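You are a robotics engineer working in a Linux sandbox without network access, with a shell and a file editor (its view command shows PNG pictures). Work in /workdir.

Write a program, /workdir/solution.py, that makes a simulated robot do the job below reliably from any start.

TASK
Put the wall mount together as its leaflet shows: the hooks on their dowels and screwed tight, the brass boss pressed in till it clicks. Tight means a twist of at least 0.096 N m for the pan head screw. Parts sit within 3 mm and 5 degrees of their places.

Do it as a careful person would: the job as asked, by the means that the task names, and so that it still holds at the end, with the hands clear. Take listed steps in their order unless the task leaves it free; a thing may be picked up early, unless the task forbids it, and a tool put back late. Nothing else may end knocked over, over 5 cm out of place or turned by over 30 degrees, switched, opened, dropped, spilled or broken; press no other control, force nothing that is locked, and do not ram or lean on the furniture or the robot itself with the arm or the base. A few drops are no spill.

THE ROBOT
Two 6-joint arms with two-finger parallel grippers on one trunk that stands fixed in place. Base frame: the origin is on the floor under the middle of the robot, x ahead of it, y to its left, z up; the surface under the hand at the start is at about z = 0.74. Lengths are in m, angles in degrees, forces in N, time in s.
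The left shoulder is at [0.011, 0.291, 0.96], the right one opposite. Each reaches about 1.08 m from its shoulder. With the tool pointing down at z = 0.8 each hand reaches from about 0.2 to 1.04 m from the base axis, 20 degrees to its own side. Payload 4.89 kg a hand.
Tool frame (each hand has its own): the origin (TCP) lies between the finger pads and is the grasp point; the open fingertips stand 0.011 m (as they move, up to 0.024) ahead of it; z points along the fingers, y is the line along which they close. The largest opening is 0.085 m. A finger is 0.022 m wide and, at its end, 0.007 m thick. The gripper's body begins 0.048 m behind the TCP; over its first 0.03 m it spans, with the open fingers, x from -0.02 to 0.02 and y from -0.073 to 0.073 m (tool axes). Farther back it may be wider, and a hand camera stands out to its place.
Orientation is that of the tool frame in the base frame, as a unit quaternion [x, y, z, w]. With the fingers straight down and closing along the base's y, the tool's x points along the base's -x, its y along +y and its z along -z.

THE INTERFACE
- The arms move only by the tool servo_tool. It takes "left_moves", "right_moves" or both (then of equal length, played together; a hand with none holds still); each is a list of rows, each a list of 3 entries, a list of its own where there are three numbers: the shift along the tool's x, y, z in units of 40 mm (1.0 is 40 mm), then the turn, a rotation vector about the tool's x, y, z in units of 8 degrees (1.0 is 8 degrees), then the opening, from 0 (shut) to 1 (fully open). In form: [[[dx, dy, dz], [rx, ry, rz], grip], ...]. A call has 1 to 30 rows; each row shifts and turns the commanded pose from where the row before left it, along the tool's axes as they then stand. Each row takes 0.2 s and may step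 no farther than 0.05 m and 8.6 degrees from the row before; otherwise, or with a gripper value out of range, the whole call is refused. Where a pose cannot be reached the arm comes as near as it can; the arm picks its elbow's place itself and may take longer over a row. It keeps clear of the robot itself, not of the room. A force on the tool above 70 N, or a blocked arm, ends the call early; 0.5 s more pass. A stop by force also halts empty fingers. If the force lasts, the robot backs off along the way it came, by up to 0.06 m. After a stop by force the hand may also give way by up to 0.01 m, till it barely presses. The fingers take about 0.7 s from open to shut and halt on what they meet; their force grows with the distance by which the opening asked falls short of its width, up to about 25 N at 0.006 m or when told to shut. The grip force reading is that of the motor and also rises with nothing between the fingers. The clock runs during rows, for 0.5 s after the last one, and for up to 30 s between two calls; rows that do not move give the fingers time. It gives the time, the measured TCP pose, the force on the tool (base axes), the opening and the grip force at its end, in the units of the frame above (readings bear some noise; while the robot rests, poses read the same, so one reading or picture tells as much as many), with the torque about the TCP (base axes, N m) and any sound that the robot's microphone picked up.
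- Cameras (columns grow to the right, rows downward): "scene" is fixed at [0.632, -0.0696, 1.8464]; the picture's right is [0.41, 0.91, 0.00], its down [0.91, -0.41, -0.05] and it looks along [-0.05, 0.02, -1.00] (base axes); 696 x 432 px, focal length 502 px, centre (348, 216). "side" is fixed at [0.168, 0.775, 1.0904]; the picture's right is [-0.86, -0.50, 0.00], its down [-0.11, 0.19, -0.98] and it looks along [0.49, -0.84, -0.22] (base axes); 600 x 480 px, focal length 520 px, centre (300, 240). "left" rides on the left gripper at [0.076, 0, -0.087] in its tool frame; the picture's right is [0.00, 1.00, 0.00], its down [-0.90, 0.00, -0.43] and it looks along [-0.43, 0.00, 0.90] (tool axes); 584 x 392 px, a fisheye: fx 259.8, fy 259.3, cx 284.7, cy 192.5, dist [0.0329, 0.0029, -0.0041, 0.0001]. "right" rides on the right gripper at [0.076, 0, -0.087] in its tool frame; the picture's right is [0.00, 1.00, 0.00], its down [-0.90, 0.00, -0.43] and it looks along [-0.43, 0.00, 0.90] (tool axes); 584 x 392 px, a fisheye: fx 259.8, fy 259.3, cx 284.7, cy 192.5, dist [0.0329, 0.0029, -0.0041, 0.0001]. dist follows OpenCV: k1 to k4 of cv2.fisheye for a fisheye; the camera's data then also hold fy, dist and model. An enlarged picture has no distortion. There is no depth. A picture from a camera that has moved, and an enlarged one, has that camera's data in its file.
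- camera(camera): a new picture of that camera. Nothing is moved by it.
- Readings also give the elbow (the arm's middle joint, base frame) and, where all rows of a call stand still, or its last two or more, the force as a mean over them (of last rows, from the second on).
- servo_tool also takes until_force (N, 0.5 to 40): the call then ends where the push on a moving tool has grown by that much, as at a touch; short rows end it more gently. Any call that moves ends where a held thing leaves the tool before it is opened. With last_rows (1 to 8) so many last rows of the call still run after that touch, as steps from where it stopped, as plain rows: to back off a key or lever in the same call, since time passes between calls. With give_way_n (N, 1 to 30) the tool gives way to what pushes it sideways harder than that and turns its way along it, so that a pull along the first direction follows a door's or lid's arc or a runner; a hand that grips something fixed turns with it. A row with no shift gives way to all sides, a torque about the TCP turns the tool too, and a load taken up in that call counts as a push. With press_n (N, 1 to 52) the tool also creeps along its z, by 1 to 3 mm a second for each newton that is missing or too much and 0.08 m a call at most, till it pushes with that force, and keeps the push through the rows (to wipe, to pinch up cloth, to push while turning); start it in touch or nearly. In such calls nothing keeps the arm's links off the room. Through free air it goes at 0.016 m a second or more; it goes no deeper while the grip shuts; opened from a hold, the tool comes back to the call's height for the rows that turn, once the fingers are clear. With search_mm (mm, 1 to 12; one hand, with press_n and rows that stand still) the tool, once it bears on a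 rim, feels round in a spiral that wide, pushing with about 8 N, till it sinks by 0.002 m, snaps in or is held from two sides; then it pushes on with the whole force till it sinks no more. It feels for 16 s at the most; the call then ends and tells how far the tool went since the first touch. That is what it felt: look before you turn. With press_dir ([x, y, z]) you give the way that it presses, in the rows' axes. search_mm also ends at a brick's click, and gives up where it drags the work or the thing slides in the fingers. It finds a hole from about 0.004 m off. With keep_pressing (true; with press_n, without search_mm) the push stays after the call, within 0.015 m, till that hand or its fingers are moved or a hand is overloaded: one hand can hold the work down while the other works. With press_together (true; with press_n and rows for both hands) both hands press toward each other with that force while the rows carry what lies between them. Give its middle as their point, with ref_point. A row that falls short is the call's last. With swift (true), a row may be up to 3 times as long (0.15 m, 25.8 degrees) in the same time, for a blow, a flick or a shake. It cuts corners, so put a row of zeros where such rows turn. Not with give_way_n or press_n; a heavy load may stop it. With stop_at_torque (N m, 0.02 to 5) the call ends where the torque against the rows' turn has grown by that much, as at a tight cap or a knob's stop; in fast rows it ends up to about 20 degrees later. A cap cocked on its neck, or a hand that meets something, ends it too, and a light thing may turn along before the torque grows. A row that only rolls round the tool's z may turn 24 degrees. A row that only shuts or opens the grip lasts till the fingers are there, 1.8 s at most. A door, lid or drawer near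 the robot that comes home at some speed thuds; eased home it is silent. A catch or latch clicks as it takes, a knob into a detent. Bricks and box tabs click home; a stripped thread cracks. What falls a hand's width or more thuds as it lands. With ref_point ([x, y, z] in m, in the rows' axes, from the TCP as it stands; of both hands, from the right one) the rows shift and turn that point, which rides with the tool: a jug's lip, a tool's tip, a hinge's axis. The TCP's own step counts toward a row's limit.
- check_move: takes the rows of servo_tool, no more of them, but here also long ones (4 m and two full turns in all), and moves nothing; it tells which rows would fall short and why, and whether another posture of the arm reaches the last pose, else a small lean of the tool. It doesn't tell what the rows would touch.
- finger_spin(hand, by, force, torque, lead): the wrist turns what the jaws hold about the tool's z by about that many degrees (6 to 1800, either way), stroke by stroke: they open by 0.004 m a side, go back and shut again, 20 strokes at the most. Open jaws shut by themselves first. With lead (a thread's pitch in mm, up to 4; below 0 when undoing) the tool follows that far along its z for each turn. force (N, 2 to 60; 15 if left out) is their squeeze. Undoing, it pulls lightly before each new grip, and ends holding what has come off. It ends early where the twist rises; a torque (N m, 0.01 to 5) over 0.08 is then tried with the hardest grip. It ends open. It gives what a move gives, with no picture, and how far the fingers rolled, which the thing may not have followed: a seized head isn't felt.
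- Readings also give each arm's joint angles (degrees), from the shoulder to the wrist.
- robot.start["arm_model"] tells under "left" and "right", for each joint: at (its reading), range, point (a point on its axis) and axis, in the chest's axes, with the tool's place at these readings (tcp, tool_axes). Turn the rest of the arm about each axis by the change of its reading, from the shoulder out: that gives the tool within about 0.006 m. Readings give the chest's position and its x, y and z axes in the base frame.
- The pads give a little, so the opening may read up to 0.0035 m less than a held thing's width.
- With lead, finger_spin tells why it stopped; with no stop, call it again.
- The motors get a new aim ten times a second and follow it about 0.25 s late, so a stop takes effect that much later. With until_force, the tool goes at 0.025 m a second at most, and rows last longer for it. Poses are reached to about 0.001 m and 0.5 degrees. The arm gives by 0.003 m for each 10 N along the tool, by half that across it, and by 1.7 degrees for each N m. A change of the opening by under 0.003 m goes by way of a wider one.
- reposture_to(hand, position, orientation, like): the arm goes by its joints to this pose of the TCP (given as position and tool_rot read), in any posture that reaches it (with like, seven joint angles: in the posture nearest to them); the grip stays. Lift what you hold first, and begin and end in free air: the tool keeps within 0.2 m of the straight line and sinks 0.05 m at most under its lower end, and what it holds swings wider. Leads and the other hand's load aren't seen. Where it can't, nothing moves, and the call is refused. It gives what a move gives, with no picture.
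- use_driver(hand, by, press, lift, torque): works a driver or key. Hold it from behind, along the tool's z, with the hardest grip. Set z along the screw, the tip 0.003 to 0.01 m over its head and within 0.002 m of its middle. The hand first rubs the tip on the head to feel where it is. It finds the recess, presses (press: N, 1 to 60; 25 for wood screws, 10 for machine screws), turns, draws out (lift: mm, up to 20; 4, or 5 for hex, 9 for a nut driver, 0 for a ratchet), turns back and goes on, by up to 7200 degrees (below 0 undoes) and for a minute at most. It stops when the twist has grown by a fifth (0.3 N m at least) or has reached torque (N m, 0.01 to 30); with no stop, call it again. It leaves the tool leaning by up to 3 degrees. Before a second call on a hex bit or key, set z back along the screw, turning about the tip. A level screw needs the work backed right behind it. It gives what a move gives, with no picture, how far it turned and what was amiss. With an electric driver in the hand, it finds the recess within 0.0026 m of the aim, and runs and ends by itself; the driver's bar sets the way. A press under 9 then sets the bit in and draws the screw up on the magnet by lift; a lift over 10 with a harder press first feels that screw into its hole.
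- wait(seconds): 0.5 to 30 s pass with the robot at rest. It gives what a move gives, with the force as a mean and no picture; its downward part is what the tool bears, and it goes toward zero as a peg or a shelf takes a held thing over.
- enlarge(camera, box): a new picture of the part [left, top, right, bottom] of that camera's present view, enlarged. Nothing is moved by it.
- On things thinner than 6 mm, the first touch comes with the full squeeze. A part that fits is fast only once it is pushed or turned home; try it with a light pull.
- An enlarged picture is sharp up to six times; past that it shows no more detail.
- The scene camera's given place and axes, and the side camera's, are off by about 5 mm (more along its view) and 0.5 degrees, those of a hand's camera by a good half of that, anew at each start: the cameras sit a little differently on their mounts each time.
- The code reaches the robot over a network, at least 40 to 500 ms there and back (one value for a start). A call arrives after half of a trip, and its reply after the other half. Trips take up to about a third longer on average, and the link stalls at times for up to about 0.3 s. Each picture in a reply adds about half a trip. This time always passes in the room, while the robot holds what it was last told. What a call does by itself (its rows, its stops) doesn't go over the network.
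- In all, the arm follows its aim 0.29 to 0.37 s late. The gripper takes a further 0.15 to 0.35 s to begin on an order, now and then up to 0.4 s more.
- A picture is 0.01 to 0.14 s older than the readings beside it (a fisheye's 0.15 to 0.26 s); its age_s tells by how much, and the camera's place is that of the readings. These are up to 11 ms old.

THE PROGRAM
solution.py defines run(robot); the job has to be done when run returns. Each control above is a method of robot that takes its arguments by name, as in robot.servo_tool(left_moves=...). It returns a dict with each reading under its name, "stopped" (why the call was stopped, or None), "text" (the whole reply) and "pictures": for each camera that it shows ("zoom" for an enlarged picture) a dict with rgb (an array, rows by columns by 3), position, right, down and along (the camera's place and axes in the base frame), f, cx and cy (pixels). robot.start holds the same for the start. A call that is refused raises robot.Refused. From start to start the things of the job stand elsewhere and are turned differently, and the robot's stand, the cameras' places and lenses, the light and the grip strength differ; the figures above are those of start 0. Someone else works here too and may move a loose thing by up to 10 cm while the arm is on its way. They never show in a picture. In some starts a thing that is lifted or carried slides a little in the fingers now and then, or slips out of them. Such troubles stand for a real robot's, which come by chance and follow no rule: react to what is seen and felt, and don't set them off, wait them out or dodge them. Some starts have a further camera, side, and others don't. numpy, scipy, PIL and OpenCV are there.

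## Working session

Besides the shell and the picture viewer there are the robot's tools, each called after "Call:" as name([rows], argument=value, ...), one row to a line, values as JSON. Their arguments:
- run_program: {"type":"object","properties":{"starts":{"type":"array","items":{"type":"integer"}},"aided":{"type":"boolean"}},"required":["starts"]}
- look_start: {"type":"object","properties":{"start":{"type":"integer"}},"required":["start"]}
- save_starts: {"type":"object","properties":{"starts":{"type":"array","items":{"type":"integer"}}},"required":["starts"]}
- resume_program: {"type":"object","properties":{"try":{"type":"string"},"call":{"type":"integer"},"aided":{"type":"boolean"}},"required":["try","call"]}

Start 0 reads:
time_s: 0.0
left_position: [0.6448, 0.0521, 0.997]
left_tool_rot: [0.0, 1.0, 0.0, 0.0]
left_wrist_force: [0.2, -0.4, 0.2]
left_ft_torque: [0.0, -0.02, 0.0]
left_grip_width: 0.0852
left_finger_force: 0.2
left_joint angles: [21.0, 27.7, 0.0, 76.6, 104.3, 90.0, 21.0]
left_elbow: [0.2415, 0.3421, 1.3355]
right_position: [0.4818, -0.3478, 1.0597]
right_tool_rot: [0.0, 1.0, 0.0, 0.0]
right_wrist_force: [-0.4, -0.5, 0.2]
right_ft_torque: [0.04, -0.02, 0.04]
right_grip_width: 0.0853
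right_finger_force: 0.0
right_joint angles: [-8.5, -10.6, 0.0, 111.8, 101.2, 90.0, -8.5]
right_elbow: [-0.0132, -0.4012, 1.3761]
chest position: [-0.0001, -0.0001, 0.96]
chest axes: [[1.0, 0.0, 0.0], [0.0, 1.0, 0.0], [0.0, 0.0, 1.0]]
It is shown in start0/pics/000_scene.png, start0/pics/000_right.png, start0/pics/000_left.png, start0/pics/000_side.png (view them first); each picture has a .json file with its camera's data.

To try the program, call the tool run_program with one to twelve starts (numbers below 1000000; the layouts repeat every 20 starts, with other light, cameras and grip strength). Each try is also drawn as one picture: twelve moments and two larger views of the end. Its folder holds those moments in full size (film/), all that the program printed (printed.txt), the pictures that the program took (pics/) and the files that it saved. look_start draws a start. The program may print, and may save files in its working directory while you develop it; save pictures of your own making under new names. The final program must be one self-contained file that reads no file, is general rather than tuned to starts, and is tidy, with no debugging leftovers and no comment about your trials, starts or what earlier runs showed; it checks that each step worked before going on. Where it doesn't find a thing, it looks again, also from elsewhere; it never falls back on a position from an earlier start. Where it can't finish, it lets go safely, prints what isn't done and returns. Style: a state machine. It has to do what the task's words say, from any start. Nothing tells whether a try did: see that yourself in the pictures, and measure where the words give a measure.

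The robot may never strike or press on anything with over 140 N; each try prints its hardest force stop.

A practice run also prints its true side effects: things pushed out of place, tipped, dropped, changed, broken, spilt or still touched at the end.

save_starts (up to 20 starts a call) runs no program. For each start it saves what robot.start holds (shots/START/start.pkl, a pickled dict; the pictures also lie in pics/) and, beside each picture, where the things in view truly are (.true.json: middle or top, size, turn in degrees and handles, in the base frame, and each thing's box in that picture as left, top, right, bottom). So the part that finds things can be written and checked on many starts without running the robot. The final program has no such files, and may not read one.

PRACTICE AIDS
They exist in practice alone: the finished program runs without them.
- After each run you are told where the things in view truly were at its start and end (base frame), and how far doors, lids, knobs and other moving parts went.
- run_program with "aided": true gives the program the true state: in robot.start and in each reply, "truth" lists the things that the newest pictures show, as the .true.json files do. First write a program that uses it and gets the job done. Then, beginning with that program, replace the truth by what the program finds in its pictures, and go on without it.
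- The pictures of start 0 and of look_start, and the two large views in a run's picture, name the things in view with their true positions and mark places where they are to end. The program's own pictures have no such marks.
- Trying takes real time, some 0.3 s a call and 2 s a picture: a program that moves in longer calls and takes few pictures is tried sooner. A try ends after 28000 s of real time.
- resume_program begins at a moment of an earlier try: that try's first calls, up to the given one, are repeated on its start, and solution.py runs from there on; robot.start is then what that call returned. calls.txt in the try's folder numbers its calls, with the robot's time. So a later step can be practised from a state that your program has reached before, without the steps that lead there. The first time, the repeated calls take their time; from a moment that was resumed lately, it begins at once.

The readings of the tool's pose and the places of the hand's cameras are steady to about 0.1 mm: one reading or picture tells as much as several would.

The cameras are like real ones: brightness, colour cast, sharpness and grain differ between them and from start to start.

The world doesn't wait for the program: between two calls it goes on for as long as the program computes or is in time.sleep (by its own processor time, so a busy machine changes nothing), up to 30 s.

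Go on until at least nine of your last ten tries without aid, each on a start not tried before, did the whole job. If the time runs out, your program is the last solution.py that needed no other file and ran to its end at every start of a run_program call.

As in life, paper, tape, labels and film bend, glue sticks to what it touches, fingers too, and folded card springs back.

```bash
cd /workdir; ls -laR . | head -50; for f in start0/pics/*.json; do echo $f; cat $f; echo; done; nproc; free -g; python3 -V; pip list 2>/dev/null
```

```text
.:
total 16
drwxr-xr-x  4 agent agent 4096 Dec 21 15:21 .
drwxr-xr-x 22 root  root  4096 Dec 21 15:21 ..
drwxr-xr-x  2 agent agent 4096 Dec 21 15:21 pics
drwxr-xr-x  3 agent agent 4096 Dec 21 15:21 start0

./pics:
total 8
drwxr-xr-x 2 agent agent 4096 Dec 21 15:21 .
drwxr-xr-x 4 agent agent 4096 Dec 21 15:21 ..

./start0:
total 12
drwxr-xr-x 3 agent agent 4096 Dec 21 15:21 .
drwxr-xr-x 4 agent agent 4096 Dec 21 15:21 ..
drwxr-xr-x 2 agent agent 4096 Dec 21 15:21 pics

./start0/pics:
total 1408
drwxr-xr-x 2 agent agent   4096 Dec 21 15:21 .
drwxr-xr-x 3 agent agent   4096 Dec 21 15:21 ..
-rw-r--r-- 1 agent agent    268 Jan  1  1970 000_left.json
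-rw-r--r-- 1 agent agent 305931 Jan  1  1970 000_left.png
-rw-r--r-- 1 agent agent    271 Jan  1  1970 000_right.json
-rw-r--r-- 1 agent agent 292317 Jan  1  1970 000_right.png
-rw-r--r-- 1 agent agent    196 Jan  1  1970 000_scene.json
-rw-r--r-- 1 agent agent 438559 Jan  1  1970 000_scene.png
-rw-r--r-- 1 agent agent    197 Jan  1  1970 000_side.json
-rw-r--r-- 1 agent agent 370477 Jan  1  1970 000_side.png
start0/pics/000_left.json
{"position": [0.5684, 0.0517, 1.0839], "right": [0.001, 1.0, 0.0001], "down": [0.903, -0.001, 0.4298], "along": [0.4298, -0.0004, -0.903], "f": 259.8, "cx": 284.7, "cy": 192.5, "fy": 259.3, "dist": [0.0329, 0.0029, -0.0041, 0.0001], "model": "fisheye", "age_s": 0.189}
start0/pics/000_right.json
{"position": [0.4049, -0.3484, 1.1466], "right": [0.001, 1.0, 0.0007], "down": [0.9028, -0.0012, 0.4301], "along": [0.4301, 0.0002, -0.9028], "f": 259.8, "cx": 284.7, "cy": 192.5, "fy": 259.3, "dist": [0.0329, 0.0029, -0.0041, 0.0001], "model": "fisheye", "age_s": 0.222}
start0/pics/000_scene.json
{"position": [0.632, -0.0696, 1.8464], "right": [0.4125, 0.911, 0.0], "down": [0.9098, -0.4119, -0.0519], "along": [-0.0472, 0.0214, -0.9987], "f": 502.2, "cx": 348.0, "cy": 216.0, "age_s": 0.036}
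start0/pics/000_side.json
{"position": [0.168, 0.775, 1.0904], "right": [-0.8634, -0.5045, 0.0], "down": [-0.1112, 0.1904, -0.9754], "along": [0.4921, -0.8422, -0.2205], "f": 520.4, "cx": 300.0, "cy": 240.0, "age_s": 0.027}
2
               total        used        free      shared  buff/cache   available
Mem:               3           0           3           0           0           3
Swap:              0           0           0
Python 3.13.15
```

View /workdir/start0/pics/000_scene.png

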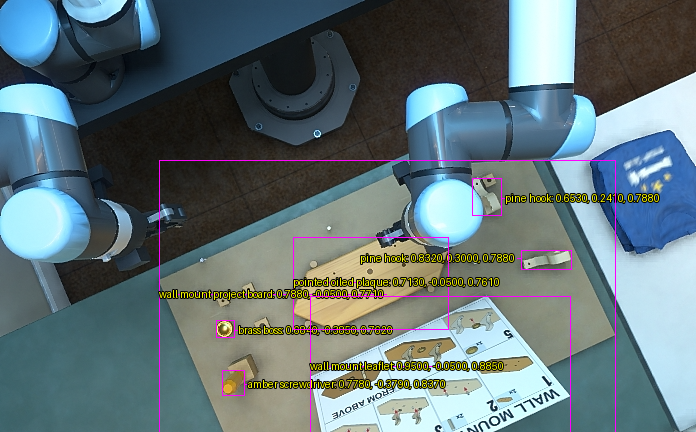

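View /workdir/start0/pics/000_right.png

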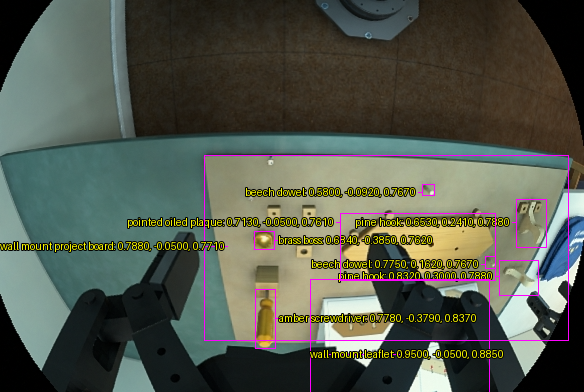

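View /workdir/start0/pics/000_left.png

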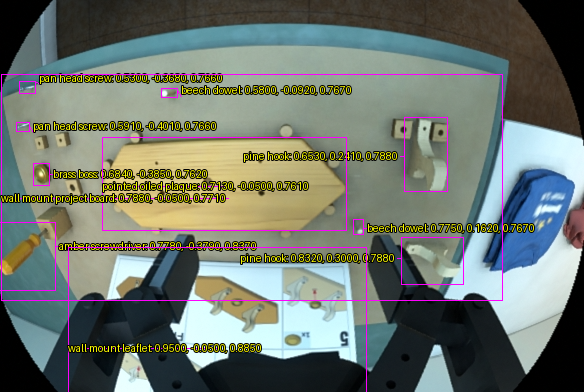

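View /workdir/start0/pics/000_side.png

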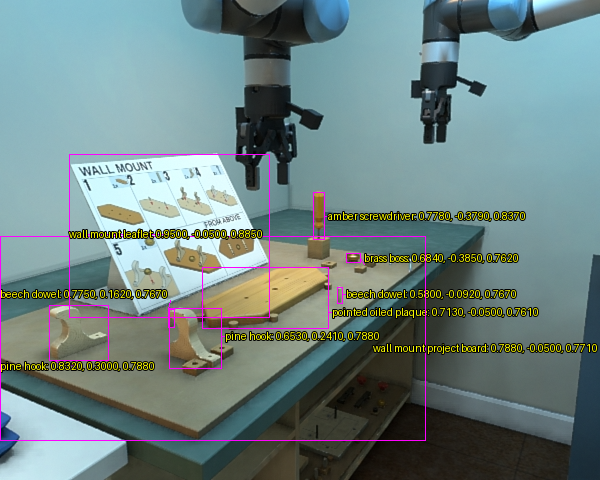

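Call:
save_starts(starts=[0,1,2,3,4,5,6,7,8,9,10,11,12,13,14,15,16,17,18,19])

```text
shots/0: start.pkl, pics/000_scene.true.json, pics/000_right.true.json, pics/000_left.true.json, pics/000_side.true.json
shots/1: start.pkl, pics/000_scene.true.json, pics/000_right.true.json, pics/000_left.true.json, pics/000_side.true.json
shots/2: start.pkl, pics/000_scene.true.json, pics/000_right.true.json, pics/000_left.true.json, pics/000_side.true.json
shots/3: start.pkl, pics/000_scene.true.json, pics/000_right.true.json, pics/000_left.true.json, pics/000_side.true.json
shots/4: start.pkl, pics/000_scene.true.json, pics/000_right.true.json, pics/000_left.true.json, pics/000_side.true.json
shots/5: start.pkl, pics/000_scene.true.json, pics/000_right.true.json, pics/000_left.true.json, pics/000_side.true.json
shots/6: start.pkl, pics/000_scene.true.json, pics/000_right.true.json, pics/000_left.true.json, pics/000_side.true.json
shots/7: start.pkl, pics/000_scene.true.json, pics/000_right.true.json, pics/000_left.true.json, pics/000_side.true.json
shots/8: start.pkl, pics/000_scene.true.json, pics/000_right.true.json, pics/000_left.true.json, pics/000_side.true.json
shots/9: start.pkl, pics/000_scene.true.json, pics/000_right.true.json, pics/000_left.true.json, pics/000_side.true.json
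shots/10: start.pkl, pics/000_scene.true.json, pics/000_right.true.json, pics/000_left.true.json, pics/000_side.true.json
shots/11: start.pkl, pics/000_scene.true.json, pics/000_right.true.json, pics/000_left.true.json, pics/000_side.true.json
shots/12: start.pkl, pics/000_scene.true.json, pics/000_right.true.json, pics/000_left.true.json, pics/000_side.true.json
shots/13: start.pkl, pics/000_scene.true.json, pics/000_right.true.json, pics/000_left.true.json, pics/000_side.true.json
shots/14: start.pkl, pics/000_scene.true.json, pics/000_right.true.json, pics/000_left.true.json, pics/000_side.true.json
shots/15: start.pkl, pics/000_scene.true.json, pics/000_right.true.json, pics/000_left.true.json, pics/000_side.true.json
shots/16: start.pkl, pics/000_scene.true.json, pics/000_right.true.json, pics/000_left.true.json, pics/000_side.true.json
shots/17: start.pkl, pics/000_scene.true.json, pics/000_right.true.json, pics/000_left.true.json, pics/000_side.true.json
shots/18: start.pkl, pics/000_scene.true.json, pics/000_right.true.json, pics/000_left.true.json, pics/000_side.true.json
shots/19: start.pkl, pics/000_scene.true.json, pics/000_right.true.json, pics/000_left.true.json, pics/000_side.true.json
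```

```bash
cd /workdir; ls -R shots | head -40; python3 -c "
import numpy, scipy, cv2, PIL
print(numpy.__version__, scipy.__version__, cv2.__version__, PIL.__version__)"; python3 -c "import matplotlib" ; python3 -c "import sklearn"; python3 -c "import torch"; which gcc g++
```

```text
shots:
0
1
10
11
12
13
14
15
16
17
18
19
2
3
4
5
6
7
8
9

shots/0:
pics
start.pkl

shots/0/pics:
000_left.json
000_left.png
000_left.true.json
000_right.json
000_right.png
000_right.true.json
000_scene.json
000_scene.png
000_scene.true.json
000_side.json
000_side.png
000_side.true.json

2.3.5 1.16.1 4.12.0 12.3.0Traceback (most recent call last):
  File "<string>", line 1, in <module>
    import matplotlib
ModuleNotFoundError: No module named 'matplotlib'
Traceback (most recent call last):
  File "<string>", line 1, in <module>
    import sklearn
ModuleNotFoundError: No module named 'sklearn'
Traceback (most recent call last):
  File "<string>", line 1, in <module>
    import torch
ModuleNotFoundError: No module named 'torch'
which: no gcc in (/usr/local/sbin:/usr/local/bin:/usr/sbin:/usr/bin:/sbin:/bin)
which: no g++ in (/usr/local/sbin:/usr/local/bin:/usr/sbin:/usr/bin:/sbin:/bin)
```

```bash
cd /workdir; cat shots/0/pics/000_left.true.json; echo; python3 -c "
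import pickle
d=pickle.load(open('shots/0/start.pkl','rb'))
for k,v in d.items():
    if k=='pictures':
        for c,p in v.items(): print(c,{a:(b if a!='rgb' else b.shape) for a,b in p.items()})
    else: print(k,repr(v))
"
```

```text
{"time_s": 0.0, "things": [{"name": "beech dowel", "centre": [0.58, -0.092, 0.767], "size": [0.008, 0.008, 0.03], "yaw": 28.0, "tilt": 0, "foot_top_z": [0.752, 0.782], "box": [161, 88, 177, 97]}, {"name": "pine hook", "centre": [0.653, 0.241, 0.788], "size": [0.019, 0.083, 0.072], "yaw": -91.0, "tilt": 0, "foot_top_z": [0.752, 0.824], "box": [404, 117, 447, 191]}, {"name": "beech dowel", "centre": [0.775, 0.162, 0.767], "size": [0.008, 0.008, 0.03], "yaw": -18.0, "tilt": 0, "foot_top_z": [0.752, 0.782], "box": [353, 219, 363, 234]}, {"name": "pine hook", "centre": [0.832, 0.3, 0.788], "size": [0.019, 0.083, 0.072], "yaw": -7.0, "tilt": 0, "foot_top_z": [0.752, 0.824], "box": [401, 237, 463, 284]}, {"name": "pan head screw", "centre": [0.53, -0.368, 0.766], "size": [0.009, 0.009, 0.028], "yaw": 156.0, "tilt": 0, "foot_top_z": [0.752, 0.78], "box": [19, 81, 35, 93]}, {"name": "pan head screw", "centre": [0.591, -0.401, 0.766], "size": [0.009, 0.009, 0.028], "yaw": 75.0, "tilt": 0, "foot_top_z": [0.752, 0.78], "box": [16, 122, 29, 131]}, {"name": "brass boss", "centre": [0.684, -0.385, 0.762], "size": [0.036, 0.036, 0.02], "yaw": -14.0, "tilt": 0, "foot_top_z": [0.752, 0.772], "box": [33, 163, 49, 185]}, {"name": "pointed oiled plaque", "centre": [0.713, -0.05, 0.761], "size": [0.374, 0.134, 0.019], "yaw": -90.0, "tilt": 0, "foot_top_z": [0.752, 0.771], "box": [102, 137, 346, 230]}, {"name": "wall mount project board", "centre": [0.788, -0.05, 0.771], "size": [0.86, 0.52, 0.062], "yaw": -90.0, "tilt": 0, "foot_top_z": [0.74, 0.802], "box":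 [1, 74, 502, 300]}, {"name": "amber screwdriver", "centre": [0.778, -0.379, 0.837], "size": [0.028, 0.028, 0.17], "yaw": -90.0, "tilt": 1, "foot_top_z": [0.752, 0.922], "box": [-5, 222, 55, 290]}, {"name": "wall mount leaflet", "centre": [0.95, -0.05, 0.885], "size": [0.42, 0.193, 0.265], "yaw": -90.0, "tilt": 0, "foot_top_z": [0.752, 1.017], "box": [68, 247, 366, 450]}]}
stopped None
text 'time_s: 0.0\nleft_position: [0.6448, 0.0521, 0.997]\nleft_tool_rot: [0.0, 1.0, 0.0, 0.0]\nleft_wrist_force: [0.2, -0.4, 0.2]\nleft_ft_torque: [0.0, -0.02, 0.0]\nleft_grip_width: 0.0852\nleft_finger_force: 0.2\nleft_joint angles: [21.0, 27.7, 0.0, 76.6, 104.3, 90.0, 21.0]\nleft_elbow: [0.2415, 0.3421, 1.3355]\nright_position: [0.4818, -0.3478, 1.0597]\nright_tool_rot: [0.0, 1.0, 0.0, 0.0]\nright_wrist_force: [-0.4, -0.5, 0.2]\nright_ft_torque: [0.04, -0.02, 0.04]\nright_grip_width: 0.0853\nright_finger_force: 0.0\nright_joint angles: [-8.5, -10.6, 0.0, 111.8, 101.2, 90.0, -8.5]\nright_elbow: [-0.0132, -0.4012, 1.3761]\nchest position: [-0.0001, -0.0001, 0.96]\nchest axes: [[1.0, 0.0, 0.0], [0.0, 1.0, 0.0], [0.0, 0.0, 1.0]]'
time_s 0.0
left_position [0.6448, 0.0521, 0.997]
left_tool_rot [0.0, 1.0, 0.0, 0.0]
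left_wrist_force [0.2, -0.4, 0.2]
left_ft_torque [0.0, -0.02, 0.0]
left_grip_width 0.0852
left_finger_force 0.2
left_joint angles [21.0, 27.7, 0.0, 76.6, 104.3, 90.0, 21.0]
left_elbow [0.2415, 0.3421, 1.3355]
right_position [0.4818, -0.3478, 1.0597]
right_tool_rot [0.0, 1.0, 0.0, 0.0]
right_wrist_force [-0.4, -0.5, 0.2]
right_ft_torque [0.04, -0.02, 0.04]
right_grip_width 0.0853
right_finger_force 0.0
right_joint angles [-8.5, -10.6, 0.0, 111.8, 101.2, 90.0, -8.5]
right_elbow [-0.0132, -0.4012, 1.3761]
chest position [-0.0001, -0.0001, 0.96]
chest axes [[1.0, 0.0, 0.0], [0.0, 1.0, 0.0], [0.0, 0.0, 1.0]]
scene {'position': array([ 0.632 , -0.0696,  1.8464]), 'right': array([0.4125, 0.911 , 0.    ]), 'down': array([ 0.9098, -0.4119, -0.0519]), 'along': array([-0.0472,  0.0214, -0.9987]), 'f': 502.2, 'cx': 348.0, 'cy': 216.0, 'age_s': 0.036, 'rgb': (432, 696, 3)}
right {'position': array([ 0.4049, -0.3484,  1.1466]), 'right': array([1.e-03, 1.e+00, 7.e-04]), 'down': array([ 0.9028, -0.0012,  0.4301]), 'along': array([ 4.301e-01,  2.000e-04, -9.028e-01]), 'f': 259.8, 'cx': 284.7, 'cy': 192.5, 'fy': 259.3, 'dist': array([ 0.0329,  0.0029, -0.0041,  0.0001]), 'model': 'fisheye', 'age_s': 0.222, 'rgb': (392, 584, 3)}
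left {'position': array([0.5684, 0.0517, 1.0839]), 'right': array([1.e-03, 1.e+00, 1.e-04]), 'down': array([ 0.903 , -0.001 ,  0.4298]), 'along': array([ 4.298e-01, -4.000e-04, -9.030e-01]), 'f': 259.8, 'cx': 284.7, 'cy': 192.5, 'fy': 259.3, 'dist': array([ 0.0329,  0.0029, -0.0041,  0.0001]), 'model': 'fisheye', 'age_s': 0.189, 'rgb': (392, 584, 3)}
side {'position': array([0.168 , 0.775 , 1.0904]), 'right': array([-0.8634, -0.5045,  0.    ]), 'down': array([-0.1112,  0.1904, -0.9754]), 'along': array([ 0.4921, -0.8422, -0.2205]), 'f': 520.4, 'cx': 300.0, 'cy': 240.0, 'age_s': 0.027, 'rgb': (480, 600, 3)}
arm_model {'left': {'at': [21.0, 27.75, 0.0, 76.58, 104.34, 89.98, 20.99], 'range': [[-170.0, 170.0], [-95.0, 112.0], [0.0, 0.0], [2.0, 164.0], [-66.0, 273.0], [-170.0, 170.0], [-175.0, 175.0]], 'point': [[0.06, 0.42, 0.0], [0.0106, 0.2912, 0.0], [0.0106, 0.2912, 0.0], [0.2422, 0.3426, 0.3761], [0.5968, 0.2065, 0.2791], [0.5513, 0.0879, 0.2791], [0.6447, 0.052, 0.1791]], 'axis': [[0.0, 0.0, -1.0], [0.3583, 0.9336, 0.0], [0.0, 0.0, 0.0], [0.3583, 0.9336, 0.0], [-0.3583, -0.9336, 0.0], [0.9336, -0.3583, 0.0002], [-0.0001, 0.0003, 1.0]], 'slides': [False, False, False, False, False, False, False], 'tcp': [0.6447, 0.052, 0.0371], 'tool_axes': [[-1.0, 0.0, -0.0001], [0.0, 1.0, -0.0003], [0.0001, -0.0003, -1.0]]}, 'right': {'at': [-8.55, -10.58, 0.0, 111.77, 101.19, 90.0, -8.54], 'range': [[-170.0, 170.0], [-95.0, 112.0], [0.0, 0.0], [2.0, 164.0], [-66.0, 273.0], [-170.0, 170.0], [-175.0, 175.0]], 'point': [[0.06, -0.42, 0.0], [0.0805, -0.2835, 0.0], [0.0805, -0.2835, 0.0], [-0.0161, -0.4015, 0.4178], [0.3642, -0.4586, 0.3417], [0.383, -0.333, 0.3417], [0.4819, -0.3479, 0.2417]], 'axis': [[0.0, 0.0, 1.0], [0.1486, 0.9889, 0.0], [0.0, 0.0, 0.0], [0.1486, 0.9889, 0.0], [-0.1486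, -0.9889, 0.0], [-0.9889, 0.1486, 0.0], [0.0, 0.0, -1.0]], 'slides': [False, False, False, False, False, False, False], 'tcp': [0.4819, -0.3479, 0.0997], 'tool_axes': [[-1.0, 0.0, 0.0], [0.0, 1.0, 0.0], [0.0, 0.0, -1.0]]}}
```

```bash
cd /workdir; mkdir -p v; python3 -c "
import json,glob
for s in range(20):
    D={}
    for f in glob.glob(f'shots/{s}/pics/*.true.json'):
        j=json.load(open(f))
        L=j if isinstance(j,list) else j.get('things',j)
        for t in L:
            k=json.dumps({a:b for a,b in t.items() if 'box' not in a})
            D[k]=1
    print('== start',s)
    for k in sorted(D): print('  ',k)
" | head -80
python3 -c "
from PIL import Image
for n in range(4):
    W=Image.new('RGB',(696*2,432*3))
    for i in range(6):
        s=n*6+i
        if s<20: W.paste(Image.open(f'shots/{s}/pics/000_scene.png'),(696*(i%2),432*(i//2)))
    W.save(f'v/scene{n}.png')
"
```

```text
== start 0
   {"name": "amber screwdriver", "centre": [0.778, -0.379, 0.837], "size": [0.028, 0.028, 0.17], "yaw": -90.0, "tilt": 1, "foot_top_z": [0.752, 0.922]}
   {"name": "beech dowel", "centre": [0.58, -0.092, 0.767], "size": [0.008, 0.008, 0.03], "yaw": 28.0, "tilt": 0, "foot_top_z": [0.752, 0.782]}
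   {"name": "beech dowel", "centre": [0.775, 0.162, 0.767], "size": [0.008, 0.008, 0.03], "yaw": -18.0, "tilt": 0, "foot_top_z": [0.752, 0.782]}
   {"name": "brass boss", "centre": [0.684, -0.385, 0.762], "size": [0.036, 0.036, 0.02], "yaw": -14.0, "tilt": 0, "foot_top_z": [0.752, 0.772]}
   {"name": "pan head screw", "centre": [0.53, -0.368, 0.766], "size": [0.009, 0.009, 0.028], "yaw": 156.0, "tilt": 0, "foot_top_z": [0.752, 0.78]}
   {"name": "pan head screw", "centre": [0.591, -0.401, 0.766], "size": [0.009, 0.009, 0.028], "yaw": 75.0, "tilt": 0, "foot_top_z": [0.752, 0.78]}
   {"name": "pine hook", "centre": [0.653, 0.241, 0.788], "size": [0.019, 0.083, 0.072], "yaw": -91.0, "tilt": 0, "foot_top_z": [0.752, 0.824]}
   {"name": "pine hook", "centre": [0.832, 0.3, 0.788], "size": [0.019, 0.083, 0.072], "yaw": -7.0, "tilt": 0, "foot_top_z": [0.752, 0.824]}
   {"name": "pointed oiled plaque", "centre": [0.713, -0.05, 0.761], "size": [0.374, 0.134, 0.019], "yaw": -90.0, "tilt": 0, "foot_top_z": [0.752, 0.771]}
   {"name": "wall mount leaflet", "centre": [0.95, -0.05, 0.885], "size": [0.42, 0.193, 0.265], "yaw": -90.0, "tilt": 0, "foot_top_z": [0.752, 1.017]}
   {"name": "wall mount project board", "centre": [0.788, -0.05, 0.771], "size": [0.86, 0.52, 0.062], "yaw": -90.0, "tilt": 0, "foot_top_z": [0.74, 0.802]}
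== start 1
   {"name": "amber screwdriver", "centre": [0.778, -0.429, 0.837], "size": [0.028, 0.028, 0.17], "yaw": -90.0, "tilt": 1, "foot_top_z": [0.752, 0.922]}
   {"name": "beech dowel", "centre": [0.543, 0.192, 0.767], "size": [0.008, 0.008, 0.03], "yaw": 67.0, "tilt": 0, "foot_top_z": [0.752, 0.782]}
   {"name": "beech dowel", "centre": [0.822, 0.121, 0.767], "size": [0.008, 0.008, 0.03], "yaw": 145.0, "tilt": 0, "foot_top_z": [0.752, 0.782]}
   {"name": "brass boss", "centre": [0.53, -0.2, 0.762], "size": [0.036, 0.036, 0.02], "yaw": 9.0, "tilt": 0, "foot_top_z": [0.752, 0.773]}
   {"name": "pan head screw", "centre": [0.598, -0.113, 0.766], "size": [0.009, 0.009, 0.028], "yaw": 126.0, "tilt": 0, "foot_top_z": [0.752, 0.78]}
   {"name": "pan head screw", "centre": [0.785, -0.313, 0.766], "size": [0.009, 0.009, 0.028], "yaw": 17.0, "tilt": 0, "foot_top_z": [0.752, 0.78]}
   {"name": "pine hook", "centre": [0.537, 0.043, 0.788], "size": [0.019, 0.083, 0.072], "yaw": -55.0, "tilt": 0, "foot_top_z": [0.752, 0.824]}
   {"name": "pine hook", "centre": [0.72, 0.184, 0.788], "size": [0.019, 0.083, 0.072], "yaw": -115.0, "tilt": 0, "foot_top_z": [0.752, 0.824]}
   {"name": "pointed oiled plaque", "centre": [0.713, -0.1, 0.761], "size": [0.374, 0.134, 0.019], "yaw": -90.0, "tilt": 0, "foot_top_z": [0.752, 0.771]}
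== start 2
   {"name": "amber screwdriver", "centre": [0.828, -0.379, 0.837], "size": [0.028, 0.028, 0.17], "yaw": -90.0, "tilt": 1, "foot_top_z": [0.752, 0.922]}
   {"name": "beech dowel", "centre": [0.599, 0.119, 0.767], "size": [0.008, 0.008, 0.03], "yaw": 111.0, "tilt": 0, "foot_top_z": [0.752, 0.782]}
   {"name": "beech dowel", "centre": [0.654, 0.328, 0.767], "size": [0.008, 0.008, 0.03], "yaw": 33.0, "tilt": 0, "foot_top_z": [0.752, 0.782]}
   {"name": "brass boss", "centre": [0.742, -0.364, 0.762], "size": [0.036, 0.036, 0.02], "yaw": 146.0, "tilt": 0, "foot_top_z": [0.752, 0.772]}
   {"name": "pan head screw", "centre": [0.627, -0.323, 0.766], "size": [0.009, 0.009, 0.028], "yaw": 149.0, "tilt": 0, "foot_top_z": [0.752, 0.78]}
   {"name": "pan head screw", "centre": [0.672, -0.088, 0.766], "size": [0.009, 0.009, 0.028], "yaw": -86.0, "tilt": 0, "foot_top_z": [0.752, 0.78]}
   {"name": "pine hook", "centre": [0.649, 0.126, 0.788], "size": [0.019, 0.083, 0.072], "yaw": -150.0, "tilt": 0, "foot_top_z": [0.752, 0.824]}
   {"name": "pine hook", "centre": [0.811, 0.364, 0.788], "size": [0.019, 0.083, 0.072], "yaw": 8.0, "tilt": 0, "foot_top_z": [0.752, 0.824]}
   {"name": "pointed oiled plaque", "centre": [0.763, -0.05, 0.761], "size": [0.374, 0.134, 0.019], "yaw": -90.0, "tilt": 0, "foot_top_z": [0.752, 0.771]}
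   {"name": "wall mount leaflet", "centre": [1.0, -0.05, 0.885], "size": [0.42, 0.193, 0.265], "yaw": -90.0, "tilt": 0, "foot_top_z": [0.752, 1.017]}
   {"name": "wall mount project board", "centre": [0.838, -0.05, 0.771], "size": [0.86, 0.52, 0.062], "yaw": -90.0, "tilt": 0, "foot_top_z": [0.74, 0.802]}
== start 3
   {"name": "amber screwdriver", "centre": [0.728, -0.279, 0.837], "size": [0.028, 0.028, 0.17], "yaw": -90.0, "tilt": 1, "foot_top_z": [0.752, 0.922]}
   {"name": "beech dowel", "centre": [0.502, 0.19, 0.767], "size": [0.008, 0.008, 0.03], "yaw": -24.0, "tilt": 0, "foot_top_z": [0.752, 0.782]}
   {"name": "beech dowel", "centre": [0.786, 0.287, 0.767], "size": [0.008, 0.008, 0.03], "yaw": -94.0, "tilt": 0, "foot_top_z": [0.752, 0.782]}
   {"name": "brass boss", "centre": [0.549, -0.118, 0.762], "size": [0.036, 0.036, 0.02], "yaw": -126.0, "tilt": 0, "foot_top_z": [0.752, 0.772]}
   {"name": "pan head screw", "centre": [0.612, -0.263, 0.766], "size": [0.009, 0.009, 0.028], "yaw": -6.0, "tilt": 0, "foot_top_z": [0.752, 0.78]}
   {"name": "pan head screw", "centre": [0.695, -0.217, 0.766], "size": [0.009, 0.009, 0.028], "yaw": -61.0, "tilt": 0, "foot_top_z": [0.752, 0.78]}
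   {"name": "pine hook", "centre": [0.527, 0.419, 0.788], "size": [0.019, 0.083, 0.072], "yaw": 59.0, "tilt": 0, "foot_top_z": [0.752, 0.824]}
   {"name": "pine hook", "centre": [0.725, 0.282, 0.788], "size": [0.019, 0.083, 0.072], "yaw": -88.0, "tilt": 0, "foot_top_z": [0.752, 0.824]}
   {"name": "pointed oiled plaque", "centre": [0.663, 0.05, 0.761], "size": [0.374, 0.134, 0.019], "yaw": -90.0, "tilt": 0, "foot_top_z": [0.752, 0.771]}
   {"name": "wall mount project board", "centre": [0.738, 0.05, 0.771], "size": [0.86, 0.52, 0.062], "yaw": -90.0, "tilt": 0, "foot_top_z": [0.74, 0.802]}
== start 4
   {"name": "amber screwdriver", "centre": [0.528, -0.379, 0.837], "size": [0.028, 0.028, 0.17], "yaw": -90.0, "tilt": 1, "foot_top_z": [0.752, 0.922]}
   {"name": "beech dowel", "centre": [0.368, 0.151, 0.767], "size": [0.008, 0.008, 0.03], "yaw": 59.0, "tilt": 0, "foot_top_z": [0.752, 0.782]}
   {"name": "beech dowel", "centre": [0.397, 0.349, 0.767], "size": [0.008, 0.008, 0.03], "yaw": -92.0, "tilt": 0, "foot_top_z": [0.752, 0.782]}
   {"name": "brass boss", "centre": [0.359, -0.019, 0.762], "size": [0.036, 0.036, 0.02], "yaw": 89.0, "tilt": 0, "foot_top_z": [0.752, 0.772]}
   {"name": "folded blue t-shirt", "centre": [0.547, 0.579, 0.75], "size": [0.215, 0.244, 0.021], "yaw": -91.0, "tilt": 0, "foot_top_z": [0.738, 0.762]}
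   {"name": "folded blue t-shirt", "centre": [0.549, 0.587, 0.771], "size": [0.215, 0.244, 0.021], "yaw": -89.0, "tilt": 0, "foot_top_z": [0.761, 0.781]}
   {"name": "pan head screw", "centre": [0.32, -0.102, 0.766], "size": [0.009, 0.009, 0.028], "yaw": -56.0, "tilt": 0, "foot_top_z": [0.752, 0.78]}
   {"name": "pan head screw", "centre": [0.512, -0.335, 0.766], "size": [0.009, 0.009, 0.028], "yaw": -60.0, "tilt": 0, "foot_top_z": [0.752, 0.78]}
   {"name": "pine hook", "centre": [0.36, 0.248, 0.788], "size": [0.019, 0.083, 0.072], "yaw": -106.0, "tilt": 0, "foot_top_z": [0.752, 0.824]}
   {"name": "pine hook", "centre": [0.581, 0.227, 0.788], "size": [0.019, 0.083, 0.072], "yaw": 30.0, "tilt": 0, "foot_top_z": [0.752, 0.824]}
   {"name": "pointed oiled plaque", "centre": [0.463, -0.05, 0.761], "size": [0.374, 0.134, 0.019], "yaw": -90.0, "tilt": 0, "foot_top_z": [0.752, 0.771]}
   {"name": "wall mount leaflet", "centre": [0.7, -0.05, 0.885], "size": [0.42, 0.193, 0.265], "yaw": -90.0, "tilt": 0, "foot_top_z": [0.752, 1.017]}
   {"name": "wall mount project board", "centre": [0.538, -0.05, 0.771], "size": [0.86, 0.52, 0.062], "yaw": -90.0, "tilt": 0, "foot_top_z": [0.74, 0.802]}
== start 5
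   {"name": "amber screwdriver", "centre": [0.778, -0.429, 0.837], "size": [0.028, 0.028, 0.17], "yaw": -90.0, "tilt": 1, "foot_top_z": [0.752, 0.922]}
   {"name": "beech dowel", "centre": [0.672, 0.153, 0.767], "size": [0.008, 0.008, 0.03], "yaw": -81.0, "tilt": 0, "foot_top_z": [0.752, 0.782]}
   {"name": "beech dowel", "centre": [0.722, 0.336, 0.755], "size": [0.008, 0.008, 0.03], "yaw": 46.0, "tilt": 0, "foot_top_z": [0.74, 0.77]}
   {"name": "brass boss", "centre": [0.562, -0.463, 0.762], "size": [0.036, 0.036, 0.02], "yaw": 139.0, "tilt": 0, "foot_top_z": [0.752, 0.772]}
   {"name": "folded blue t-shirt", "centre": [0.797, 0.529, 0.75], "size": [0.215, 0.244, 0.021], "yaw": -91.0, "tilt": 0, "foot_top_z": [0.738, 0.762]}
   {"name": "folded blue t-shirt", "centre": [0.799, 0.537, 0.771], "size": [0.215, 0.244, 0.021], "yaw": -89.0, "tilt": 0, "foot_top_z": [0.761, 0.781]}
   {"name": "pan head screw", "centre": [0.539, -0.121, 0.766], "size": [0.009, 0.009, 0.028], "yaw": -112.0, "tilt": 0, "foot_top_z": [0.752, 0.78]}
   {"name": "pan head screw", "centre": [0.688, -0.408, 0.766], "size": [0.009, 0.009, 0.028], "yaw": 81.0, "tilt": 0, "foot_top_z": [0.752, 0.78]}
   {"name": "pine hook", "centre": [0.605, 0.124, 0.788], "size": [0.019, 0.083, 0.072], "yaw": 25.0, "tilt": 0, "foot_top_z": [0.752, 0.824]}
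   {"name": "pine hook", "centre": [0.86, 0.175, 0.788], "size": [0.019, 0.083, 0.072], "yaw": 83.0, "tilt": 0, "foot_top_z": [0.752, 0.824]}
   {"name": "pointed oiled plaque", "centre": [0.713, -0.1, 0.761], "size": [0.374, 0.134, 0.019], "yaw": -90.0, "tilt": 0, "foot_top_z": [0.752, 0.771]}
   {"name": "wall mount project board", "centre": [0.788, -0.1, 0.771], "size": [0.86, 0.52, 0.062], "yaw": -90.0, "tilt": 0, "foot_top_z": [0.74, 0.802]}
== start 6
   {"name": "amber screwdriver", "centre": [0.828, -0.479, 0.837], "size": [0.028, 0.028, 0.17], "yaw": -90.0, "tilt": 1, "foot_top_z": [0.752, 0.922]}
   {"name": "beech dowel", "centre": [0.603, 0.174, 0.767], "size": [0.008, 0.008, 0.03], "yaw": -170.0, "tilt": 0, "foot_top_z": [0.752, 0.782]}
   {"name": "beech dowel", "centre": [0.605, 0.228, 0.767], "size": [0.008, 0.008, 0.03], "yaw": -180.0, "tilt": 0, "foot_top_z": [0.752, 0.782]}
   {"name": "brass boss", "centre": [0.654, -0.215, 0.762], "size": [0.036, 0.036, 0.02], "yaw": -143.0, "tilt": 0, "foot_top_z": [0.752, 0.772]}
   {"name": "pan head screw", "centre": [0.607, -0.27, 0.766], "size": [0.009, 0.009, 0.028], "yaw": -164.0, "tilt": 0, "foot_top_z": [0.752, 0.78]}
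   {"name": "pan head screw", "centre": [0.653, -0.473, 0.766], "size": [0.009, 0.009, 0.028], "yaw": -172.0, "tilt": 0, "foot_top_z": [0.752, 0.78]}
   {"name": "pine hook", "centre": [0.61, 0.071, 0.788], "size": [0.019, 0.083, 0.072], "yaw": -16.0, "tilt": 0, "foot_top_z": [0.752, 0.824]}Traceback (most recent call last):
  File "<string>", line 12, in <module>
    for k in sorted(D): print('  ',k)
                        ~~~~~^^^^^^^^
BrokenPipeError: [Errno 32] Broken pipe
```

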